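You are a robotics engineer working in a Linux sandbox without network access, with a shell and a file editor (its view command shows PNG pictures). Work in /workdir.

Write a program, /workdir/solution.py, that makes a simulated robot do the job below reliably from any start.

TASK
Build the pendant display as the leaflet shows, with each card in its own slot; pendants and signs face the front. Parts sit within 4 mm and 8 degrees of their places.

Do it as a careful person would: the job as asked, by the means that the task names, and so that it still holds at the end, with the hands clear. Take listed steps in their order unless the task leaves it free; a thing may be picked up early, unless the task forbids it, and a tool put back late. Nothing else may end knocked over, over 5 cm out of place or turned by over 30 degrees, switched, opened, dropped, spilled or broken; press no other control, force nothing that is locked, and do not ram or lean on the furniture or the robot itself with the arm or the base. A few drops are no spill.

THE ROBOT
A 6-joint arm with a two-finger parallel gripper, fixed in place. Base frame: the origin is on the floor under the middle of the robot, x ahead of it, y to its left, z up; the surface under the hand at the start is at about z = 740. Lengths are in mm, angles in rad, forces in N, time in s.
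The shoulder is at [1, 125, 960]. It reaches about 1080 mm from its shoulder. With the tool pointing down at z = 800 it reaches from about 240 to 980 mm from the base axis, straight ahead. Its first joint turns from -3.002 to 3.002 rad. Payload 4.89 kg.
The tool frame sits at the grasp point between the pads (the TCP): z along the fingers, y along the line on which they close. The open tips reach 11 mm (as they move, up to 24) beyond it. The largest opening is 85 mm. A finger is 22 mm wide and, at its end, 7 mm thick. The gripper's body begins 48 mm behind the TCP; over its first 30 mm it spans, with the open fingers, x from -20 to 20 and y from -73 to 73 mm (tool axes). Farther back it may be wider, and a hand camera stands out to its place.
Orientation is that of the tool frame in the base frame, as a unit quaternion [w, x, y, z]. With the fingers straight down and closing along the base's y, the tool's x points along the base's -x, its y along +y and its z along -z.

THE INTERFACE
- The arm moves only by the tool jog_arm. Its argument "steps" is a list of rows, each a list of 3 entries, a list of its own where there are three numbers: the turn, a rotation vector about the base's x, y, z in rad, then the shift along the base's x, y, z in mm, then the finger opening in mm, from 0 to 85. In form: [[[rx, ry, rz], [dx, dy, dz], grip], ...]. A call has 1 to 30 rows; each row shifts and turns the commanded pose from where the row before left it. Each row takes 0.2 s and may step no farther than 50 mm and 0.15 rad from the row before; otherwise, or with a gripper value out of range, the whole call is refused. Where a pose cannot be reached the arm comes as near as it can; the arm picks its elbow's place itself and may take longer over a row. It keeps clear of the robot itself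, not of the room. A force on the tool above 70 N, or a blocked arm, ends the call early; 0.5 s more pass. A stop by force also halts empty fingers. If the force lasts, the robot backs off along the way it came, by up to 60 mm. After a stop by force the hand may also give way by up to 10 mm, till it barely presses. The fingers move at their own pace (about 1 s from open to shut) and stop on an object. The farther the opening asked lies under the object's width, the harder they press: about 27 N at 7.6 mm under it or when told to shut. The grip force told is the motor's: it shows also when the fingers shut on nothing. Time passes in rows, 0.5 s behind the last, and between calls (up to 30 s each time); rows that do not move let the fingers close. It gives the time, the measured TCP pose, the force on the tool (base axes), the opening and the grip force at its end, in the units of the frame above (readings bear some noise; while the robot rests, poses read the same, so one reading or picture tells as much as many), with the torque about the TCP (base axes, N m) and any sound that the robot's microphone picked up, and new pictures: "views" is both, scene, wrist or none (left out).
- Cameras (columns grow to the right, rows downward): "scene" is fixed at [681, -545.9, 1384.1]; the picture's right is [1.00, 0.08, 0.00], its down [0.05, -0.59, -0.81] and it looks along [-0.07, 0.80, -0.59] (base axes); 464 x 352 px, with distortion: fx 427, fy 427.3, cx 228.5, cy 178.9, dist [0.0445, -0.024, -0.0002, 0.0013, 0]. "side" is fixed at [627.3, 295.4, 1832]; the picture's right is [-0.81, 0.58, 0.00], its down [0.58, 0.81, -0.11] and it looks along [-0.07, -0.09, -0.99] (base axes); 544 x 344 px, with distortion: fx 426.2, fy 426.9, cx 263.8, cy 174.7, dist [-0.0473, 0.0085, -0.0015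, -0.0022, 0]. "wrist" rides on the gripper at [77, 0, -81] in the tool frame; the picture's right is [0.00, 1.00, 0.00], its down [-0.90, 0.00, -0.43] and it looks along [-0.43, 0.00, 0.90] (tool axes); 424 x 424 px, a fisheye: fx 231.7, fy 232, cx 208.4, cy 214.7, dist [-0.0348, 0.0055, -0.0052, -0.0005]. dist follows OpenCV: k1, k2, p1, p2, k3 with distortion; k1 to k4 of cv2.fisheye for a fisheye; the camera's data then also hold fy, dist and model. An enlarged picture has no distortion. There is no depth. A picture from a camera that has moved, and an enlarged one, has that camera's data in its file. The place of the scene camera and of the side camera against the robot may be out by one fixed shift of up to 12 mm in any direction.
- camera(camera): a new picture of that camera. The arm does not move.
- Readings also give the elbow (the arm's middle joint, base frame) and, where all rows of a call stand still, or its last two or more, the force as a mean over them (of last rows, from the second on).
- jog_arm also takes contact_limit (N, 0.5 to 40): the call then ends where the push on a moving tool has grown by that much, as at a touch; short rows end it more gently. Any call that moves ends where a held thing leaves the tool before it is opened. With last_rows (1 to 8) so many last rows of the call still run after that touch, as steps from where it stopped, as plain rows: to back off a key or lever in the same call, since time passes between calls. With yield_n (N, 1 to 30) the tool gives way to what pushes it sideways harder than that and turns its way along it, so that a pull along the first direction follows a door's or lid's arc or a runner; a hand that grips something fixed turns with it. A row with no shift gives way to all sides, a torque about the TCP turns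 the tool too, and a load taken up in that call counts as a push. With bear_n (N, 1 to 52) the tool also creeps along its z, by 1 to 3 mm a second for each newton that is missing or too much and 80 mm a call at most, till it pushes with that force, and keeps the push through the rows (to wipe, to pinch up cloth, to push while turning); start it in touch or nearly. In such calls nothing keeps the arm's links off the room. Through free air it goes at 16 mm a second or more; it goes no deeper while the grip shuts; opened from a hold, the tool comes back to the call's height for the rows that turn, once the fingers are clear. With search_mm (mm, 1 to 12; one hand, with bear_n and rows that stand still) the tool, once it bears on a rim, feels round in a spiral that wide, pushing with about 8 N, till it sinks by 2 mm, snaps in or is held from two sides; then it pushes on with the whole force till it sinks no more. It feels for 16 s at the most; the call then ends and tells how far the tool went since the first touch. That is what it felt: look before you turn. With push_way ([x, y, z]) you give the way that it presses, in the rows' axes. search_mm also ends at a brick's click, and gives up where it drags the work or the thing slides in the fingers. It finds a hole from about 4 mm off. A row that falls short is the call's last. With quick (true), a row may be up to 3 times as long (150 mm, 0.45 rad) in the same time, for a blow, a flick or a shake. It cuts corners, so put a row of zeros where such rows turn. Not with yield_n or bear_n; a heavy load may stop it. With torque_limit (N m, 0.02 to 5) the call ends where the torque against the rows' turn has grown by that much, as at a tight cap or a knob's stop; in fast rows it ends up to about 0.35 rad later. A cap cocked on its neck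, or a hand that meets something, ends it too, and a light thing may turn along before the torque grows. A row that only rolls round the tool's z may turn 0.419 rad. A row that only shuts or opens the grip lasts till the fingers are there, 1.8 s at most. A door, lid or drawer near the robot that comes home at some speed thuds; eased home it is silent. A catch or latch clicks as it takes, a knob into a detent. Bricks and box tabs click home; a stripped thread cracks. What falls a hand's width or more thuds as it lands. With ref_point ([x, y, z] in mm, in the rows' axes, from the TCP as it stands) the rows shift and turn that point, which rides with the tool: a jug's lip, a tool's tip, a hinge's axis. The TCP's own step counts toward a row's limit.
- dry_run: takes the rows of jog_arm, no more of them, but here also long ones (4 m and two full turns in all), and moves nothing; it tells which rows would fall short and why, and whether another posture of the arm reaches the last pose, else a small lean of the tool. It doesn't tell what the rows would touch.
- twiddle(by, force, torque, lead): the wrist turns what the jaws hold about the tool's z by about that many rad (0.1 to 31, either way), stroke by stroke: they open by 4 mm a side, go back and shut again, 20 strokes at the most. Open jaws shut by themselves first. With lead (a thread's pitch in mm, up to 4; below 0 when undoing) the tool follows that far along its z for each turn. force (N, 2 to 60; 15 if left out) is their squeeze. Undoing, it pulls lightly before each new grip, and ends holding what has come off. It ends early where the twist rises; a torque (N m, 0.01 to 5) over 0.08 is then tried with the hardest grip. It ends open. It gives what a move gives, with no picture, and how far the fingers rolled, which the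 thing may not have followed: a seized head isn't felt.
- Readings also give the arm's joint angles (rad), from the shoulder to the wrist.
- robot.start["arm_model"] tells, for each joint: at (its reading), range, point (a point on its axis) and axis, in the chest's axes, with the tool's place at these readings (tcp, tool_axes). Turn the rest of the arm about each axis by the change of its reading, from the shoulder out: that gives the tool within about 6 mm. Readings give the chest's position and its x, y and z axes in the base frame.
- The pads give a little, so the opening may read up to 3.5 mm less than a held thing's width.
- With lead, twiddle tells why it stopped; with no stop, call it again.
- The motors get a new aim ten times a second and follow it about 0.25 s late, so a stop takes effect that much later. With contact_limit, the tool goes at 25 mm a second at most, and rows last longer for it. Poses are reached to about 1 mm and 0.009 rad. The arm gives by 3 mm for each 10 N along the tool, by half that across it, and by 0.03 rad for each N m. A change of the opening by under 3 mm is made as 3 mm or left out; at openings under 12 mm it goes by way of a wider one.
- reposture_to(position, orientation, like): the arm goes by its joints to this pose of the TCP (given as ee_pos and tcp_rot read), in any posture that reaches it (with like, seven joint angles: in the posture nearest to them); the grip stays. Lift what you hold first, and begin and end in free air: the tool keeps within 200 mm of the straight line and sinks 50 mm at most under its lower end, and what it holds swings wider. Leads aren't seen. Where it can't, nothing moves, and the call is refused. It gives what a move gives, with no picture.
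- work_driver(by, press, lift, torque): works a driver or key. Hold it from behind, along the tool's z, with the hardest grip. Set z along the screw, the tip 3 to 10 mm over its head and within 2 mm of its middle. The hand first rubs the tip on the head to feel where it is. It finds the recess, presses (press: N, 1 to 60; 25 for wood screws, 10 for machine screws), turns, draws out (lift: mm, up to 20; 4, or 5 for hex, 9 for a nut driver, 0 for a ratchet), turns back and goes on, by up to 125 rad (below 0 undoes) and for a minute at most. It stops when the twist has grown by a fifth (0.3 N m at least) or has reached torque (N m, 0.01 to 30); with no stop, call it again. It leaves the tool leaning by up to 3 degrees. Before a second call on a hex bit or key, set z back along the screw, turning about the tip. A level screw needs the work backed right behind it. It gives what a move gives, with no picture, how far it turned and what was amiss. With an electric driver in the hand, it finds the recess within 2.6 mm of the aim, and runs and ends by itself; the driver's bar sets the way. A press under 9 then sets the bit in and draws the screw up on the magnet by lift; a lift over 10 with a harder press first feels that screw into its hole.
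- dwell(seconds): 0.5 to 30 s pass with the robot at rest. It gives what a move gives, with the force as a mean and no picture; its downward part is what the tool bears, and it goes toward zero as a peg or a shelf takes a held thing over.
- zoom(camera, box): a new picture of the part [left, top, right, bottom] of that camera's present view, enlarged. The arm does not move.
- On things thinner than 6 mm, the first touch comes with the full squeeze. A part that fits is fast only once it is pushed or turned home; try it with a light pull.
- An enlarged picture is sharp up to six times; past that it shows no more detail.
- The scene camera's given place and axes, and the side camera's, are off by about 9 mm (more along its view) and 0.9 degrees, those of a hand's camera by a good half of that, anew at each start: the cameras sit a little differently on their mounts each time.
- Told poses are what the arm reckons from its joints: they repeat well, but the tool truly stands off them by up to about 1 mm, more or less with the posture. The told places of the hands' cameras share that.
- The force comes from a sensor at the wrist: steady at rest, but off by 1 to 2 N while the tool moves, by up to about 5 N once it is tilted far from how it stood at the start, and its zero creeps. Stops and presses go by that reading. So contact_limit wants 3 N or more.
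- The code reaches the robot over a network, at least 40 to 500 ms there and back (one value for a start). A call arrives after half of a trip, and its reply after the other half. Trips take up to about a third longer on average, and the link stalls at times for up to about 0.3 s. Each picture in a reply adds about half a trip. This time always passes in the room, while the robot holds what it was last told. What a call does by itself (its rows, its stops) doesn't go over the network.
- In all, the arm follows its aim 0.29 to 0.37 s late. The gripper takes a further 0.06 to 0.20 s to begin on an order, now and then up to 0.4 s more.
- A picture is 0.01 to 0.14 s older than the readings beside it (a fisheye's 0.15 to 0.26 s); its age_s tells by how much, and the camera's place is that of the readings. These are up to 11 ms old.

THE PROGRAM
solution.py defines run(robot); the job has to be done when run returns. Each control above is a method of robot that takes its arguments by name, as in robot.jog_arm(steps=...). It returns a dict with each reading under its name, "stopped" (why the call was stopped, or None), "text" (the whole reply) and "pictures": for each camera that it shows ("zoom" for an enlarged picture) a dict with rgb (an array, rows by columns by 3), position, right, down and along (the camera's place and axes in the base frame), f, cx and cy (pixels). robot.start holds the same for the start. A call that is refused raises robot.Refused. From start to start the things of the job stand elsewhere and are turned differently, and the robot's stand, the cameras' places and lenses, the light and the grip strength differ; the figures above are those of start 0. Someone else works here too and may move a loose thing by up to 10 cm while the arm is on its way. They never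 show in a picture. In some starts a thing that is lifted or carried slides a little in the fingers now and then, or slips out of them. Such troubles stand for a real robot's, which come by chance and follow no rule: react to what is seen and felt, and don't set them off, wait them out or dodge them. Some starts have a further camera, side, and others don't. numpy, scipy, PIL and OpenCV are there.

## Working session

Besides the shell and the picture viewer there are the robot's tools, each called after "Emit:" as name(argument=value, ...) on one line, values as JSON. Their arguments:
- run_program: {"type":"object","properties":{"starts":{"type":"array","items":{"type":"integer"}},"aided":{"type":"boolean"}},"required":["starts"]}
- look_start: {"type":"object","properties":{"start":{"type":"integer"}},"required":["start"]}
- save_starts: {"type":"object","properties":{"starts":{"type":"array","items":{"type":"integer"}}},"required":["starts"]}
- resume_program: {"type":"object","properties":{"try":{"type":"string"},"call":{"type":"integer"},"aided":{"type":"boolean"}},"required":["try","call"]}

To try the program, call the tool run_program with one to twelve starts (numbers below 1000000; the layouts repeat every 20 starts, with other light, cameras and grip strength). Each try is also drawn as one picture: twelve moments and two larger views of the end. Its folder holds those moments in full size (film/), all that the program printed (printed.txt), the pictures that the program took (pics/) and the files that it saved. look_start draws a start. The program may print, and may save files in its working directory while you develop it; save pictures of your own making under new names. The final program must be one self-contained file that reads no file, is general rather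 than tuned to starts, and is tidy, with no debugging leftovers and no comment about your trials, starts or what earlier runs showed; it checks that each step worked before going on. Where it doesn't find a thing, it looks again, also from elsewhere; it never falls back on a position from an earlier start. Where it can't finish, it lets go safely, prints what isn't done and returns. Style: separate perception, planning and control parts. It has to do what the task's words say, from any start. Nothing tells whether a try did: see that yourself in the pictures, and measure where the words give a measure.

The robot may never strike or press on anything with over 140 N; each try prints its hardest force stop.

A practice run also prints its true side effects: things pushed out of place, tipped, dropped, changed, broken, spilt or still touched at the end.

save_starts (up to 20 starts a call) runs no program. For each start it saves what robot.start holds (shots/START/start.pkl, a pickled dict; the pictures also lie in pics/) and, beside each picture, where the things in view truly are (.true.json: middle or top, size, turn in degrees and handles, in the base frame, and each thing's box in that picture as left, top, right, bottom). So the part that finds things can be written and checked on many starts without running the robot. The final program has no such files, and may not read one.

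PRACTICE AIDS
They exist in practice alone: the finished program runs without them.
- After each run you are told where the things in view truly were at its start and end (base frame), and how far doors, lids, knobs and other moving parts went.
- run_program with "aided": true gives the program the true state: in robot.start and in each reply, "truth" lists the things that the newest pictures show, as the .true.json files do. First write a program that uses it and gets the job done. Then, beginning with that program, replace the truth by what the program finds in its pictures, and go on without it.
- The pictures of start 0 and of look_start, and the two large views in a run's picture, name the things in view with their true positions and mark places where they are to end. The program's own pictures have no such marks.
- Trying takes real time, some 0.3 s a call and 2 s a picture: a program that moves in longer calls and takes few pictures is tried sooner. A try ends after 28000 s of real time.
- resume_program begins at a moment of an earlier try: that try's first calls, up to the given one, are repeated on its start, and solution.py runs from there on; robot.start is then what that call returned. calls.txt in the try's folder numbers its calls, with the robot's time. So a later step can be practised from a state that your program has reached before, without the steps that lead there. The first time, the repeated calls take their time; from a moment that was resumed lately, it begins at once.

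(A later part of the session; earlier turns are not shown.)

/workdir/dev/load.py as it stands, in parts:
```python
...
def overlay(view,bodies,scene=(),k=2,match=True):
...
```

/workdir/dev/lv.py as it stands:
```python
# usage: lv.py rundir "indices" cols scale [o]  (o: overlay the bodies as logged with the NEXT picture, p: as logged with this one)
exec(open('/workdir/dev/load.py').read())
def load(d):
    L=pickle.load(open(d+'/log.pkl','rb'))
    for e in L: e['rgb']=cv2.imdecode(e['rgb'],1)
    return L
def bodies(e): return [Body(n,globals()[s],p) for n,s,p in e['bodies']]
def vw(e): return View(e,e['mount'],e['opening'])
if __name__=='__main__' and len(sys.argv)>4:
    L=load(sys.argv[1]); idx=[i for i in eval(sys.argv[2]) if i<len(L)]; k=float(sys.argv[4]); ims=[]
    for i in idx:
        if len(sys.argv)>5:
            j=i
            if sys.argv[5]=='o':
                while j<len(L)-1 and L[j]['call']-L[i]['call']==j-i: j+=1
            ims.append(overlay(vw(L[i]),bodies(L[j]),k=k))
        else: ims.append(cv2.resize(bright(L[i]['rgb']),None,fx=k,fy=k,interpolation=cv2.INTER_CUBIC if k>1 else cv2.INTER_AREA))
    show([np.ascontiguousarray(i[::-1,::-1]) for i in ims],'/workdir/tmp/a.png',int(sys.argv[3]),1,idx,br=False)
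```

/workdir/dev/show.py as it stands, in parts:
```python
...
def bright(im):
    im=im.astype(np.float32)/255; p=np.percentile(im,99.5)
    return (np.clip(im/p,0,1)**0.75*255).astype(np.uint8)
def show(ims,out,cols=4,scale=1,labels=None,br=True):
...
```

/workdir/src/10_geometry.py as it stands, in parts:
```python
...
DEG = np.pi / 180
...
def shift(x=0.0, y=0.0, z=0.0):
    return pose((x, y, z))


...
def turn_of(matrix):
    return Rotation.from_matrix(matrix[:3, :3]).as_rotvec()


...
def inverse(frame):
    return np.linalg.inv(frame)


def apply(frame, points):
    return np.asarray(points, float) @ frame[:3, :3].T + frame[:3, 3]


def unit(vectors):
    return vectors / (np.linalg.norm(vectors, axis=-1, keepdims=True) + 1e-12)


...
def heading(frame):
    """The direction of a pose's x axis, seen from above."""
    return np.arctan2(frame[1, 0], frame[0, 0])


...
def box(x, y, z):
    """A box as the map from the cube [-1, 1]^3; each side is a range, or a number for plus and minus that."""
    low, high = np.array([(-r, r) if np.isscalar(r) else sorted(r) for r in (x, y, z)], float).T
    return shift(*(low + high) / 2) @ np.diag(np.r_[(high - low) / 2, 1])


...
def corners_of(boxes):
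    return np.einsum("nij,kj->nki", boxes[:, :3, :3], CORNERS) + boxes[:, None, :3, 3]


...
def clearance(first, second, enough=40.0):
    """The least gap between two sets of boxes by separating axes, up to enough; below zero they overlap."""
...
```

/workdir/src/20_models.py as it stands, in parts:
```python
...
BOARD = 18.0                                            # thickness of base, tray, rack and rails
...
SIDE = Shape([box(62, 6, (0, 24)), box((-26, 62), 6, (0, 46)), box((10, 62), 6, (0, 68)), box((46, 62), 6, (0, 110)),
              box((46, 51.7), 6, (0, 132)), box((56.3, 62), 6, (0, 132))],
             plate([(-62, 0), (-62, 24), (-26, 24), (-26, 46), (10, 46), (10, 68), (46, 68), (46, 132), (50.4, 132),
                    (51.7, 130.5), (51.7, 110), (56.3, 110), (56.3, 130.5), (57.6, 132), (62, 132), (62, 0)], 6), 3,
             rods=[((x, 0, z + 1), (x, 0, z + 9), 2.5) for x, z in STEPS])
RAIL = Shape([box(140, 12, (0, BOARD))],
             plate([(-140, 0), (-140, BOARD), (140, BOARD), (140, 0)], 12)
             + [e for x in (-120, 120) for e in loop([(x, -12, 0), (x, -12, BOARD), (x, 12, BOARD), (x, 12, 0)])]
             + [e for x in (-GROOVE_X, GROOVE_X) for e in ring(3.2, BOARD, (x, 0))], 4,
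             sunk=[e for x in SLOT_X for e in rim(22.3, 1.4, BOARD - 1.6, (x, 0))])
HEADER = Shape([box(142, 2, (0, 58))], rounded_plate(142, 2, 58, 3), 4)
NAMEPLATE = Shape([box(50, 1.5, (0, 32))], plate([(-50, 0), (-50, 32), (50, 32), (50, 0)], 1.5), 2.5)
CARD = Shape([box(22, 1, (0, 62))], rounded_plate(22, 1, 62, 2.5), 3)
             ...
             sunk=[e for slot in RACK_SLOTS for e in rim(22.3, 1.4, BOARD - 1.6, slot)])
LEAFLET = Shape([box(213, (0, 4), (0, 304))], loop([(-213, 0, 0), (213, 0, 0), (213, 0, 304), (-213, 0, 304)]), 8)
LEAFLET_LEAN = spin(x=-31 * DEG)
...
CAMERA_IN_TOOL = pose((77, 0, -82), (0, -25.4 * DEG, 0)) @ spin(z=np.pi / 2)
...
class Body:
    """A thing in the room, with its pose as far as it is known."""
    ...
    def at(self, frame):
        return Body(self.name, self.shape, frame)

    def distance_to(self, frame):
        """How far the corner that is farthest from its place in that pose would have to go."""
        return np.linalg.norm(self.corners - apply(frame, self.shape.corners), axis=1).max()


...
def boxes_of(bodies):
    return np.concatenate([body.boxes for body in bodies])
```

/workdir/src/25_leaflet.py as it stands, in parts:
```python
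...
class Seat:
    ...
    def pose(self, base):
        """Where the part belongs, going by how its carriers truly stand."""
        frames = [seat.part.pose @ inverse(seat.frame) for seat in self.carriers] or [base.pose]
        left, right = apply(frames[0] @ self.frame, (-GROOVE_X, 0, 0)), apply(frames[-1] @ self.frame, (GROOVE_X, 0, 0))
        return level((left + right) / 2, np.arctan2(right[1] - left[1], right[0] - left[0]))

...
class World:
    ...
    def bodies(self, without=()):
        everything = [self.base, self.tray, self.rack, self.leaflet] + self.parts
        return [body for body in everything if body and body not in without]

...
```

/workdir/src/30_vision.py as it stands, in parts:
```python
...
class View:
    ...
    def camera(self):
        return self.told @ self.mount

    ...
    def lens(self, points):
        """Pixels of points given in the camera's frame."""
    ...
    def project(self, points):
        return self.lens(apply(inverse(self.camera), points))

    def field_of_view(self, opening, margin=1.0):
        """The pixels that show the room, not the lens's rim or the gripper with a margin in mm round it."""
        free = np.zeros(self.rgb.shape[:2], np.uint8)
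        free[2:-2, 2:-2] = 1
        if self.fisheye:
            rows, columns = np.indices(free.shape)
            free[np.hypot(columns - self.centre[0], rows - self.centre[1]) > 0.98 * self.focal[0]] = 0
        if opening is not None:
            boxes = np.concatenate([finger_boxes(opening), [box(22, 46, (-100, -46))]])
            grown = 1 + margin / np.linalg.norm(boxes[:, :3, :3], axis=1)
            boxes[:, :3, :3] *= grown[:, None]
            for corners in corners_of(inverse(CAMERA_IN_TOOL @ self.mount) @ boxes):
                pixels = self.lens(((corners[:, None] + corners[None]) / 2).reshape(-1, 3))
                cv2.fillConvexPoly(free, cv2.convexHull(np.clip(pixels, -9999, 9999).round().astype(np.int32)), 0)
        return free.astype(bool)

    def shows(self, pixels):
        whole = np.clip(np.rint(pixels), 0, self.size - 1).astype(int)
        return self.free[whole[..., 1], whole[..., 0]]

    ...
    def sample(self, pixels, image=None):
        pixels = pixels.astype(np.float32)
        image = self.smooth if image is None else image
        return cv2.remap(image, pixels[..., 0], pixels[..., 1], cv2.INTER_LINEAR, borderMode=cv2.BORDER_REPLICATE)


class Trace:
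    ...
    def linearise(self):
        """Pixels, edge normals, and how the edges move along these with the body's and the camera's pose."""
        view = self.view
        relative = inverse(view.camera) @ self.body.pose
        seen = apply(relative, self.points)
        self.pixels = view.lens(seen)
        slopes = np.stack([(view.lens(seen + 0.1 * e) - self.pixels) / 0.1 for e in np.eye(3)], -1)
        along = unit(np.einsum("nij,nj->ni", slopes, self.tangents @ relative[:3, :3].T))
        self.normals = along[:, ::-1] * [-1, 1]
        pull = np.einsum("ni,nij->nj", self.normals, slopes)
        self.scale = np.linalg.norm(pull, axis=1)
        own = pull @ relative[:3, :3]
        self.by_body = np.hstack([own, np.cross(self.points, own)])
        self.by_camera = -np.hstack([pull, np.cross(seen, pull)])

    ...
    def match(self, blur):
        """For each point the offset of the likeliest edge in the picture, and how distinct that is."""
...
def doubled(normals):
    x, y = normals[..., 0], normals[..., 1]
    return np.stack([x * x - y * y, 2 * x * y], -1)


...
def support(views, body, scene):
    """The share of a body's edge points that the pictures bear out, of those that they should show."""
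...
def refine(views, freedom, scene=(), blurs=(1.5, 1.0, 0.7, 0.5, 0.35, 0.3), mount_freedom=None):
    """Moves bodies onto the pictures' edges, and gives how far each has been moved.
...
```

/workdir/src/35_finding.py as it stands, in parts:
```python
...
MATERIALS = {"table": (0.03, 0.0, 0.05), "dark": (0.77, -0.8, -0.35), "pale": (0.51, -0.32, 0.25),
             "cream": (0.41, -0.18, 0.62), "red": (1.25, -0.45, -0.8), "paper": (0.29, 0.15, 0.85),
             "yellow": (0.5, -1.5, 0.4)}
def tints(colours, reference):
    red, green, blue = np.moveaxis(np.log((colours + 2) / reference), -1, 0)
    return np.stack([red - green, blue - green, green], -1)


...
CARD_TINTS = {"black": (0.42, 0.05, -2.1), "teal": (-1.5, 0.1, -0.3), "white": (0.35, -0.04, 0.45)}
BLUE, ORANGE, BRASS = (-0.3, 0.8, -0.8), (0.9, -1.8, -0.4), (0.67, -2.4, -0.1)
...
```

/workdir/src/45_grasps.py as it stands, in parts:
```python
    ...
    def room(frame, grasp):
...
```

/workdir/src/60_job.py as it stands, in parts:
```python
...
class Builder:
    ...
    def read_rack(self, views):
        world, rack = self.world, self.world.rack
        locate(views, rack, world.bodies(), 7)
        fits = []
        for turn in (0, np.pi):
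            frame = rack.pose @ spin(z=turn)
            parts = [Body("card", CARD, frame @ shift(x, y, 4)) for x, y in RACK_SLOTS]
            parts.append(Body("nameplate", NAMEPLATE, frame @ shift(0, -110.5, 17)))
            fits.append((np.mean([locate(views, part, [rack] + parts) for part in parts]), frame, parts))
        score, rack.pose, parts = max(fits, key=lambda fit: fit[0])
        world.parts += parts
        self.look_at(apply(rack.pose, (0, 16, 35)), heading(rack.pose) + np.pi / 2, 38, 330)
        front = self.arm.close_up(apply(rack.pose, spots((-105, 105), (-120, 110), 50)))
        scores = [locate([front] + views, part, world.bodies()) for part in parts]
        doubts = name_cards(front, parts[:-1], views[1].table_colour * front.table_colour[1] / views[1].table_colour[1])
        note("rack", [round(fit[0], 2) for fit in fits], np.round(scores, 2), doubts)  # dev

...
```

View /workdir/runs/012_start18/film.png

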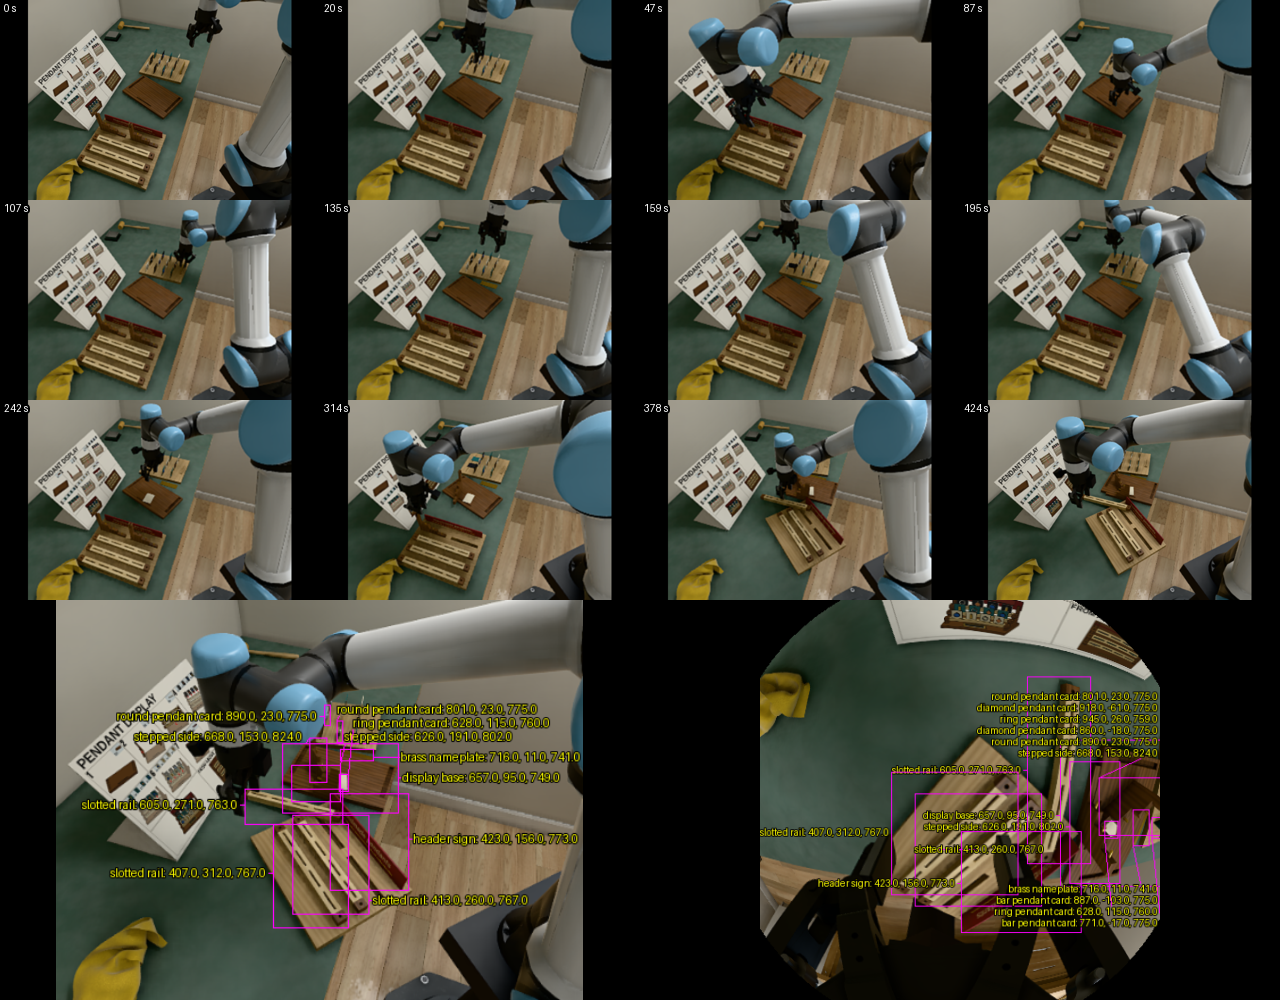

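```bash
cd /workdir; cat > dev/drops.py <<'E'
exec(open('/workdir/dev/lv.py').read().split("if __name__")[0])
import re
def drops(d):
    L=load(d); out=[]
    for l in open(d+'/notes.txt'):
        m=re.match(r'\[(\d+)\|(\d+)\] DROP (.*?) \[(.*)\]',l)
        if m:
            i=int(m[2])+1; t=eval('['+m[4]+']')
            out.append(dict(name=m[3],at=pose(t[:3],t[3:]),L=L[i:i+4],run=d,i=i))
    return out
E
python3 - <<'E'
exec(open('/workdir/dev/drops.py').read())
ims=[];lab=[]
for k in (17,18,19):
    for D in drops(f'runs/012_start{k}'):
        e=D['L'][1]; v=vw(e); c=v.project(np.r_[D['at'][:2,3],755]).astype(int); c=np.clip(c,100,324)
        ims.append(cv2.resize(bright(e['rgb'][c[1]-100:c[1]+100,c[0]-100:c[0]+100]),None,fx=1.3,fy=1.3)); lab.append(f"{k}.{D['i']} {D['name']}")
show(ims,'tmp/a.png',6,1,lab,br=False)
E
```

```text
(no output)
```

View /workdir/tmp/a.png

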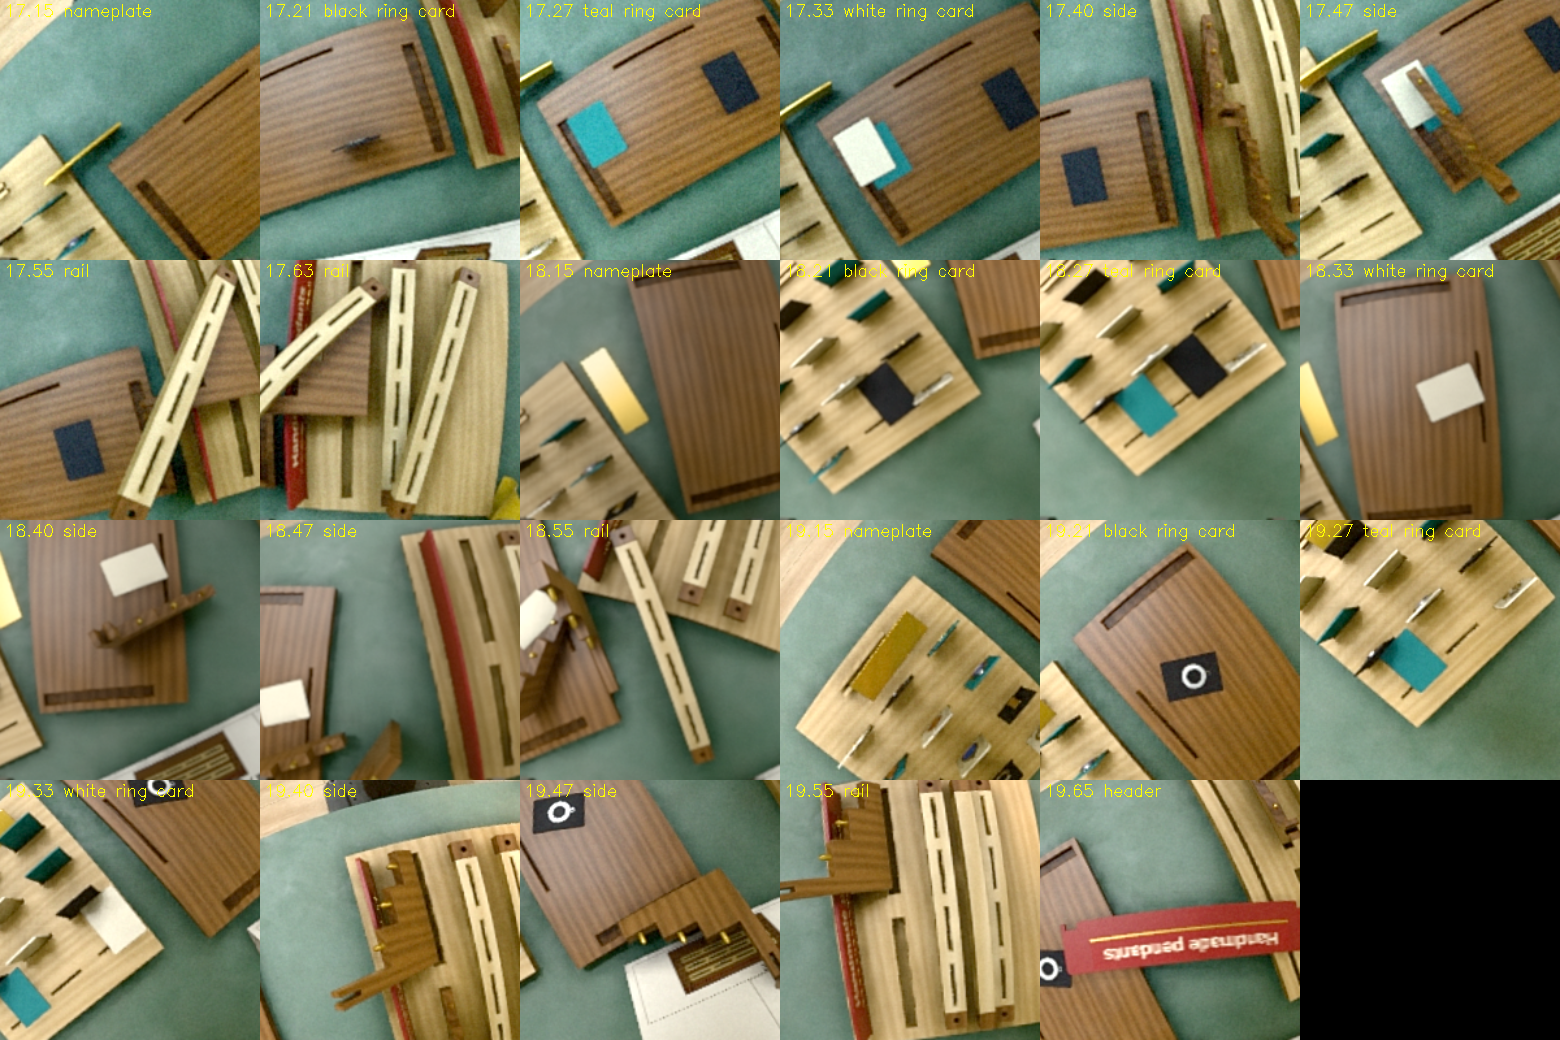

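```bash
cd /workdir; python3 - <<'E'
p='src/30_vision.py'; s=open(p).read()
old=s[s.index("            for corners in corners_of(inverse(CAMERA_IN_TOOL @ self.mount) @ boxes):"):s.index("    def shows(")]
s=s.replace(old,'''            self.paint(free, inverse(CAMERA_IN_TOOL @ self.mount) @ boxes, 0)
        return free.astype(bool)

    def paint(self, image, boxes, value):
        """Fills the outlines of boxes that are given in the camera's frame."""
        for corners in corners_of(boxes):
            points = np.concatenate([(corners[:, None] * part + corners[None] * (1 - part)).reshape(-1, 3)
                                     for part in (0.25, 0.5)])
            pixels = np.clip(self.lens(points), -9999, 9999).round().astype(np.int32)
            cv2.fillConvexPoly(image, cv2.convexHull(pixels), value)

''')
open(p,'w').write(s)
E
cat > src/37_hunting.py <<'E'


# ======================================================================
# Perception: finding a part that has fallen, whichever way it lies
# ======================================================================

PART_TINTS = {"side": [MATERIALS["dark"]], "rail": [MATERIALS["cream"], MATERIALS["dark"]],
              "header": [MATERIALS["red"], MATERIALS["paper"]],
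              "nameplate": [BRASS, (0.5, -1.2, 0.6), (0.4, -0.3, -1.4)],
              "black": [(0.2, 0.2, -1.5)], "teal": [CARD_TINTS["teal"]], "white": [(0.35, -0.04, 0.6)]}


def strange_clues(view, part, scene):
    """Per pixel, what the known things don't explain: the edges, and how much the colour is the part's."""
    labels = np.zeros(view.free.shape, np.uint8)
    for number, body in enumerate(sorted(scene, key=lambda body: body.corners[:, 2].max())):
        view.paint(labels, inverse(view.camera) @ body.boxes, number + 1)
    seen = tints(view.smooth, view.table_colour)
    expected = np.zeros((len(scene) + 1, 3))
    for number in np.unique(labels[view.free & (labels > 0)]):
        expected[number] = np.median(seen[view.free & (labels == number)], 0)
    change = seen - expected[labels]
    change[..., 2] *= np.where(change[..., 2] < 0, 0.4, 1.0)
    known = np.exp(-0.5 * ((change / (0.15, 0.3, 0.22)) ** 2).sum(-1))
    own = (seen[..., None, :] - np.array(PART_TINTS[part.name.split()[0]])) / (0.28, 0.6, 0.6)
    own = np.exp(-0.5 * (own ** 2).sum(-1)).max(-1)
    borders = cv2.morphologyEx(labels, cv2.MORPH_GRADIENT, np.ones((3, 3), np.uint8)) > 0
    colour = (own * (1 - 0.8 * known) - 0.3 * (1 - own) - 0.1) * view.free * ~borders
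    return np.float32(view.edges * ~borders[..., None]), np.float32(colour)


class Hunt:
    """A search by many guesses, each of which climbs towards what the pictures show."""

    def __init__(self, views, part, scene):
        self.views, self.part, self.scene, shape = views, part, scene, part.shape
        self.clues = [strange_clues(view, part, scene) for view in views]
        self.random = np.random.default_rng(0)
        self.half = (shape.high - shape.low) / 2
        inner = self.random.uniform(shape.low, shape.high, (400, 3))
        inside = np.any([(np.abs(apply(inverse(b), inner)) < 1).all(1) for b in shape.boxes], 0)
        order = self.random.permutation(np.flatnonzero((shape.depths == 0) & (shape.radii == 0)))
        self.inner, self.rims = inner[inside] - shape.middle, shape.points[order] - shape.middle
        self.tangents = shape.tangents[order]

    def rate(self, turns, middles, count, cell):
        """How well each guess fits, going by that many points on its edges and in its body."""
        points = np.r_[self.inner[:count], self.rims[:count], self.rims[:count] + self.tangents[:count]]
        faces = self.half.prod() / self.half
        scores = np.zeros(len(turns))
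        for view, clues in zip(self.views, self.clues):
            back = inverse(view.camera)
            scale = view.focal[0] / np.linalg.norm(apply(back, middles.mean(0)))
            edges, colour = (cv2.GaussianBlur(image, (0, 0), max(0.5 * cell * scale, 0.5)) for image in clues)
            for first in range(0, len(turns), 10000):
                some = slice(first, first + 10000)
                axes, places = np.float32(back[:3, :3] @ turns[some]), np.float32(apply(back, middles[some]))
                inner, rims, ahead = np.split(view.lens(np.float32(points) @ axes.transpose(0, 2, 1) + places[:, None]), 3, 1)
                area = np.abs(np.einsum("ni,nij->nj", unit(places), axes)) @ faces / faces.max()
                scores[some] += view.sample(inner, colour).mean(1) * np.sqrt(area)
                agreement = -(view.sample(rims, edges) * doubled(unit(ahead - rims))).sum(2).mean(1)
                scores[some] += agreement * (1 + cell / 3)
        return scores / len(self.views)

    def guesses(self, frame, spread, table, count):
        """Poses in which the part may have come to rest, having been let go at this one."""
        def mostly(usual, chance, other):
            return np.where(self.random.random(count) < chance, usual, other)

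        anyhow = self.random.uniform(-np.pi, np.pi, (3, count))
        angles = [mostly(self.random.normal(heading(frame), 0.4, count), 0.6, anyhow[0]),
                  mostly(mostly(0, 0.5, self.random.normal(0, 0.2, count)), 0.9, anyhow[1] / 2),
                  mostly(self.random.integers(4, size=count) * np.pi / 2, 0.6, anyhow[2])]
        turns = Rotation.from_euler("ZYX", np.transpose(angles)).as_matrix()
        middles = self.random.normal(apply(frame, self.part.shape.middle), spread, (count, 3))
        lowest = (turns[:, 2] @ (self.part.shape.corners - self.part.shape.middle).T).min(1)
        middles[:, 2] = table - lowest + mostly(mostly(0, 0.5, BOARD), 0.8, self.random.uniform(0, 100, count))
        return turns, middles

    def climb(self, turns, middles, cell, tries=30):
        """Replaces each guess by the best of some near it. Gives the new guesses and their scores."""
        levers = np.hypot(np.roll(self.half, 1), np.roll(self.half, 2))
        moves = self.random.normal(0, cell, (len(turns), tries, 6)) / np.r_[0.7, 0.7, 0.7, 0.7 * levers]
        moves *= self.random.random(moves.shape) < 0.4
        moves[:, 0] = 0
        places = (middles[:, None] + moves[..., :3] @ turns.transpose(0, 2, 1)).reshape(-1, 3)
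        axes = np.repeat(turns, tries, 0) @ Rotation.from_rotvec(moves[..., 3:].reshape(-1, 3)).as_matrix()
        scores = self.rate(axes, places, 48, cell).reshape(-1, tries)
        best = scores.argmax(1) + np.arange(len(turns)) * tries
        return axes[best], places[best], scores.max(1)

    def run(self, frame, spread, table):
        """The likeliest poses with their scores, the best first."""
        turns, middles = self.guesses(frame, spread, table, 200000)
        for count, keep in ((8, 20000), (40, 400)):
            best = np.argsort(-self.rate(turns, middles, count, 8))[:keep]
            turns, middles = turns[best], middles[best]
        for cell, keep in ((8, 300), (6, 200), (5, 150), (4, 100), (3, 60), (2, 40), (1.5, 30), (1, 30)):
            for _ in range(3):
                turns, middles, scores = self.climb(turns, middles, cell)
            best = np.argsort(-scores)[:keep]
            turns, middles, scores = turns[best], middles[best], scores[best]
        found = []
        for score, turn, middle in zip(scores, turns, middles):
            guess = self.part.at(pose(middle, turn_of(turn)) @ shift(*-self.part.shape.middle))
            if all(guess.distance_to(other.pose) > 8 for _, other in found):
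                found.append((score, guess))
        return found
E
cat > tmp/t23.py <<'E'
exec(open('/workdir/dev/drops.py').read())
ims=[];lab=[]
for k in eval(sys.argv[1]):
    extra=[]
    for D in drops(f'runs/012_start{k}'):
        views=[vw(e) for e in D['L']]; scene=bodies(D['L'][0])+extra; table=scene[0].pose[2,3]
        sh={'side':SIDE,'rail':RAIL,'header':HEADER,'nameplate':NAMEPLATE}.get(D['name'],CARD)
        t0=time.time(); part=Body(D['name'],sh,D['at']); H=Hunt(views,part,scene); found=H.run(D['at'],50,table); dt=time.time()-t0
        fits=[]
        for sc,g in found[:6]:
            refine(views,{g:(2,2,2,0.05,0.05,0.05)},scene); fits.append((sc,support(views,g,scene),clearance(g.boxes,boxes_of(scene)),g))
        sc,su,cl,g=max(fits,key=lambda f:f[0]+f[1])
        T=[t for e in D['L'] for t in e['truth'] or []]; t=min(T,key=lambda t:np.linalg.norm(t['centre']-g.middle))
        print(k,D['i'],D['name'],'%.0fs'%dt,' '.join('%.2f/%.2f'%f[:2] for f in fits[:4]),'cl %.1f'%cl,t['name'][:9],(t['centre']-g.middle).round(),t['tilt'],round(np.arccos(g.pose[2,2])/DEG))
        extra.append(g)
        v=views[1]; c=np.clip(v.project(g.middle).astype(int),90,334); sl=lambda im,k:im[int(k*(c[1]-90)):int(k*(c[1]-90))+int(180*k),int(k*(c[0]-90)):int(k*(c[0]-90))+int(180*k)]
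        col=np.clip(128+H.clues[1][1]*160,0,255).astype(np.uint8)
        ims+=[sl(overlay(v,[g],scene,k=1.5),1.5),cv2.resize(np.dstack([sl(col,1)]*3),(270,270))]; lab+=[f"{k}.{D['i']}",'']
show(ims,'tmp/a.png',6,1,lab,br=False)
E
python3 tmp/t23.py "[17,19]"
```

```text
17 15 nameplate 9s 0.88/0.87 cl -0.5 brass nam [-0.  1.  0.] 14 14
17 21 black ring card 9s 0.89/0.73 0.89/0.75 0.87/0.77 0.76/0.67 cl -16.8 stepped s [-198.  -31.   57.] 0 139
17 27 teal ring card 9s 1.09/0.95 cl 0.9 ring pend [-0.  1. -1.] 90 90
17 33 white ring card 9s 1.57/0.98 cl 1.1 ring pend [-0.  1. -1.] 90 90
17 40 side 9s 0.73/0.35 0.73/0.35 0.72/0.30 cl -17.3 display b [ 29. -51. -20.] 0 74
17 47 side 9s 0.66/0.43 0.64/0.52 0.60/0.27 0.58/0.44 cl -29.8 stepped s [-126.  -87.   24.] 4 127
17 55 rail 9s 1.33/0.85 1.27/0.85 1.22/0.54 1.20/0.70 cl 0.9 slotted r [-1.  0. -1.] 22 22
17 63 rail 9s 1.20/0.70 1.20/0.47 1.19/0.48 1.19/0.46 cl -25.8 slotted r [  5. -12.  34.] 15 76
19 15 nameplate 9s 1.20/0.77 cl -4.4 brass nam [ 1. -1. -2.] 67 68
19 21 black ring card 9s 1.46/0.00 1.45/0.88 cl -3.2 display b [ 7. 26. -9.] 0 89
19 27 teal ring card 9s 0.99/0.92 0.93/0.92 cl -3.9 ring pend [-1. -0. -0.] 90 90
19 33 white ring card 9s 1.37/0.93 1.35/0.93 cl -1.2 ring pend [-0. -0. -1.] 90 90
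19 40 side 9s 0.87/0.74 0.85/0.74 cl -4.5 stepped s [-0. -1. -0.] 44 44
19 47 side 9s 1.15/0.80 1.05/0.71 0.70/0.38 0.67/0.47 cl -6.6 stepped s [-0. -0. -1.] 52 52
19 55 rail 9s 1.12/0.64 1.10/0.00 1.10/0.61 1.10/0.00 cl -6.1 slotted r [-22. -11.  41.] 90 82
19 65 header 9s 1.06/0.86 cl -1.3 header si [-1. -0. -1.] 90 90
```

View /workdir/tmp/a.png

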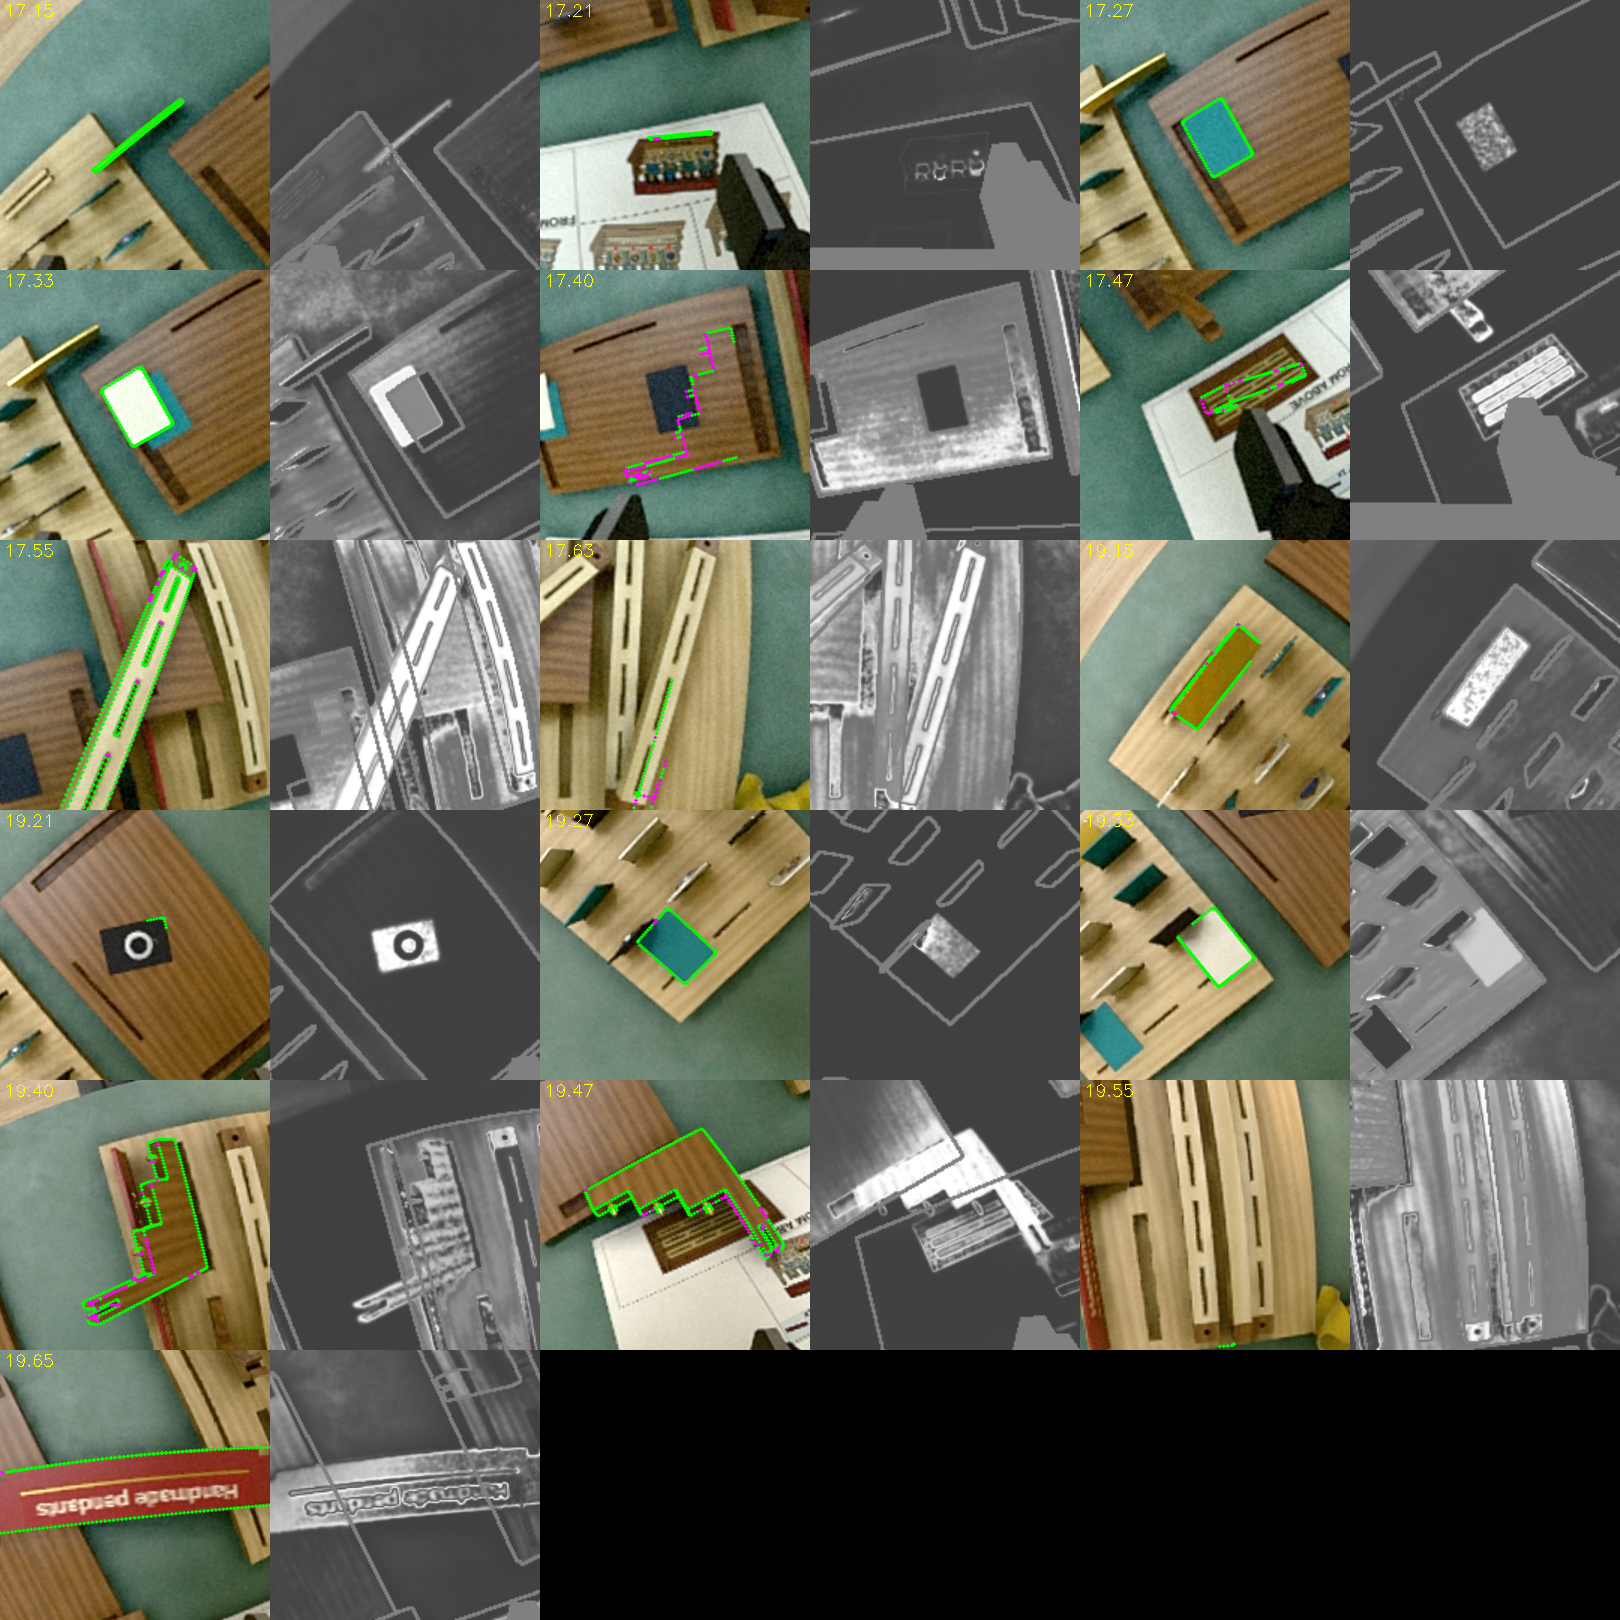

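```bash
cd /workdir; python3 - <<'E'
p='src/37_hunting.py'; s=open(p).read()
a=s.index('def strange_clues'); b=s.index('    def guesses')
s=s[:a]+'''def strange_clues(view, part, scene):
    """Per pixel, what the known things don't explain: the edges, and how much the colour is the part's."""
    def likeness(seen):
        misses = (seen[..., None, :] - np.array(PART_TINTS[part.name.split()[0]])) / (0.28, 0.6, 0.6)
        return np.exp(-0.5 * (misses ** 2).sum(-1)).max(-1)

    seen, labels = tints(view.smooth, view.table_colour), np.zeros(view.free.shape, np.uint8)
    scene = sorted(scene, key=lambda body: body.corners[:, 2].max() * (body.shape is not LEAFLET))
    for number, body in enumerate(scene):
        view.paint(labels, inverse(view.camera) @ body.boxes, number + 1)
    expected = np.zeros((len(scene) + 1, 3))
    for number in np.unique(labels[view.free & (labels > 0)]):
        expected[number] = np.median(seen[view.free & (labels == number)], 0)
    change = seen - expected[labels]
    change[..., 2] *= np.where(change[..., 2] < 0, 0.4, 1.0)
    known = np.maximum(np.exp(-0.5 * ((change / (0.15, 0.3, 0.22)) ** 2).sum(-1)), 0.9 * likeness(expected)[labels])
    own = likeness(seen)
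    weight = np.array([1] + [0.3 if body.shape is LEAFLET else 1 for body in scene])[labels] * view.free
    weight *= cv2.morphologyEx(labels, cv2.MORPH_GRADIENT, np.ones((3, 3), np.uint8)) == 0
    return np.float32(view.edges * weight[..., None]), np.float32((own * (1 - 0.9 * known) - 0.3 * (1 - own)) * weight)


class Room:
    """How far each spot near a place is from the known things; inside them, that is below zero."""

    CELL = 4.0

    def __init__(self, boxes, place, reach, table):
        self.origin = np.array([place[0] - reach, place[1] - reach, table - 5 * self.CELL])
        self.size = np.ceil(np.array([2 * reach, 2 * reach, 240]) / self.CELL).astype(int)
        spots = np.float32(np.moveaxis(np.indices(self.size), 0, -1) * self.CELL + self.origin)
        self.gaps = np.minimum(spots[..., 2] - table, 20)
        for solid, corners in zip(boxes, corners_of(boxes)):
            near = tuple(map(slice, self.cells(corners.min(0) - 20), self.cells(corners.max(0) + 20) + 1))
            half = np.linalg.norm(solid[:3, :3], axis=0)
            gaps = ((np.abs(apply(inverse(solid), spots[near])) - 1) * half).max(-1)
            self.gaps[near] = np.minimum(self.gaps[near], gaps)

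    def cells(self, points):
        return np.clip(np.rint((points - self.origin) / self.CELL), 0, self.size - 1).astype(int)

    def oddness(self, points):
        """How far each set of points is from resting on something: sunk into it, or afloat."""
        gaps = self.gaps[tuple(np.moveaxis(self.cells(points), -1, 0))]
        return 0.3 * np.maximum(-gaps - 2, 0).mean(1) + 0.02 * np.maximum(gaps.min(1) - 6, 0)


class Hunt:
    """A search by many guesses, each of which climbs towards what the pictures show."""

    def __init__(self, views, part, scene, table, spread):
        self.views, self.part, self.table, self.spread, shape = views, part, table, spread, part.shape
        self.clues = [strange_clues(view, part, scene) for view in views]
        self.room = Room(boxes_of(scene), part.middle, 2.5 * spread + 150, table)
        self.random = np.random.default_rng(0)
        self.half = (shape.high - shape.low) / 2
        inner = self.random.uniform(shape.low, shape.high, (400, 3))
        inside = np.any([(np.abs(apply(inverse(b), inner)) < 1).all(1) for b in shape.boxes], 0)
        order = self.random.permutation(np.flatnonzero((shape.depths == 0) & (shape.radii == 0)))
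        self.inner, self.rims = inner[inside] - shape.middle, shape.points[order] - shape.middle
        self.tangents = shape.tangents[order]

    def rate(self, turns, middles, count, cell):
        """How well each guess fits, going by that many points on its edges and in its body."""
        points = np.r_[self.inner[:count], self.rims[:count], self.rims[:count] + self.tangents[:count]]
        faces = self.half.prod() / self.half
        clues = []
        for view, images in zip(self.views, self.clues):
            scale = view.focal[0] / np.linalg.norm(view.camera[:3, 3] - middles.mean(0))
            clues.append([cv2.GaussianBlur(image, (0, 0), max(0.5 * cell * scale, 0.5)) for image in images])
        scores = []
        for first in range(0, len(turns), 10000):
            axes, places = turns[first:first + 10000], middles[first:first + 10000]
            spots, score = points @ axes.transpose(0, 2, 1) + places[:, None], 0
            for view, (edges, colour) in zip(self.views, clues):
                inner, rims, ahead = np.split(view.lens(np.float32(apply(inverse(view.camera), spots))), 3, 1)
                area = np.abs(np.einsum("ni,nij->nj", unit(places - view.camera[:3, 3]), axes)) @ faces / faces.max()
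                score += view.sample(inner, colour).mean(1) * np.sqrt(area)
                score -= (view.sample(rims, edges) * doubled(unit(ahead - rims))).sum(2).mean(1) * (1.5 + cell / 3)
            scores.append(score / len(self.views) - self.room.oddness(spots[:, :2 * count]))
        return np.concatenate(scores)

'''+s[b:]
s=s.replace('def guesses(self, frame, spread, table, count):\n        """Poses in which the part may have come to rest, having been let go at this one."""','def guesses(self, count):\n        """Poses in which the part may have come to rest, near where it was last."""')
s=s.replace('heading(frame)','heading(self.part.pose)').replace('apply(frame, self.part.shape.middle), spread,','self.part.middle, self.spread,').replace('= table - lowest','= self.table - lowest')
s=s.replace('def run(self, frame, spread, table):','def run(self):').replace('self.guesses(frame, spread, table, 200000)','self.guesses(200000)')
open(p,'w').write(s)
p='src/20_models.py'; s=open(p).read()
s=s.replace('box(213, (0, 4), (0, 304))','box(213, (0, 60), (0, 304))')
open(p,'w').write(s)
p='tmp/t23.py'; s=open(p).read()
s=s.replace("H=Hunt(views,part,scene); found=H.run(D['at'],50,table)","H=Hunt(views,part,scene,table,50); found=H.run()")
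s=s.replace("        extra.append(g)\n","        extra.append(g)\n        if (k,D['i'])==(17,21): extra.pop()\n        if np.abs(t['centre']-g.middle).max()<3 and su>0.6: continue\n")
open(p,'w').write(s)
E
python3 tmp/t23.py "[17,18,19]"
```

```text
17 15 nameplate 9s 1.22/0.87 cl -0.5 brass nam [-0.  1.  0.] 14 14
17 21 black ring card 10s 1.11/0.82 1.11/0.83 cl 0.3 display b [  5. -66. -41.] 0 179
17 27 teal ring card 10s 1.61/0.95 cl 1.0 ring pend [-0.  1. -1.] 90 90
17 33 white ring card 9s 1.97/0.98 cl 1.0 ring pend [-0.  1. -1.] 90 90
17 40 side 10s 0.77/0.34 0.74/0.33 0.73/0.50 0.73/0.38 cl -20.3 slotted r [ 56.  31. -63.] 0 35
17 47 side 10s 0.72/0.36 0.66/0.36 0.62/0.43 0.62/0.38 cl -2.9 stepped s [-1.  0.  1.] 4 4
17 55 rail 9s 1.43/0.85 1.34/0.72 1.29/0.51 1.29/0.74 cl 0.9 slotted r [-1.  0. -1.] 22 22
17 63 rail 9s 1.41/0.88 1.29/0.88 1.27/0.89 1.24/0.87 cl -14.2 slotted r [-1.  0.  0.] 15 14
18 15 nameplate 10s 1.69/0.95 1.69/0.95 cl 8.1 brass nam [0. 0. 0.] 90 90
18 21 black ring card 9s 1.53/0.89 cl -2.5 round pen [ -6. -44.  17.] 7 90
18 27 teal ring card 9s 1.21/0.89 1.20/0.89 1.20/0.89 cl -4.4 ring pend [ 1. -0.  1.] 90 89
18 33 white ring card 10s 2.30/0.98 cl 0.7 ring pend [ 1.  0. -1.] 90 90
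18 40 side 10s 0.71/0.37 0.70/0.35 0.70/0.35 0.68/0.33 cl -12.0 display b [-63. -51. -10.] 0 88
18 47 side 9s 0.76/0.40 0.74/0.42 0.74/0.44 0.70/0.42 cl -20.4 slotted r [ 57.  38. -64.] 0 44
18 55 rail 10s 1.63/0.84 1.59/0.82 1.57/0.82 1.55/0.65 cl -15.8 slotted r [0. 0. 0.] 7 7
19 15 nameplate 10s 1.48/0.72 cl -2.9 brass nam [1. 1. 1.] 67 81
19 21 black ring card 10s 1.99/0.00 1.98/0.95 1.97/0.96 cl -2.8 display b [  7.  26. -10.] 0 90
19 27 teal ring card 10s 1.44/0.92 1.36/0.92 cl -3.9 ring pend [-1. -0. -0.] 90 90
19 33 white ring card 10s 1.43/0.93 1.42/0.93 1.39/0.93 0.97/0.56 cl -1.2 ring pend [-0. -0. -1.] 90 90
19 40 side 10s 1.07/0.74 1.05/0.74 cl -4.5 stepped s [-0. -1. -0.] 44 44
19 47 side 10s 1.03/0.80 0.73/0.35 0.71/0.35 0.70/0.36 cl -6.6 stepped s [-0. -0. -1.] 52 52
19 55 rail 10s 1.17/0.70 1.15/0.55 1.12/0.69 1.11/0.51 cl -3.9 slotted r [6. 5. 0.] 90 94
19 65 header 10s 1.48/0.86 cl -1.3 header si [-1. -0. -1.] 90 90
```

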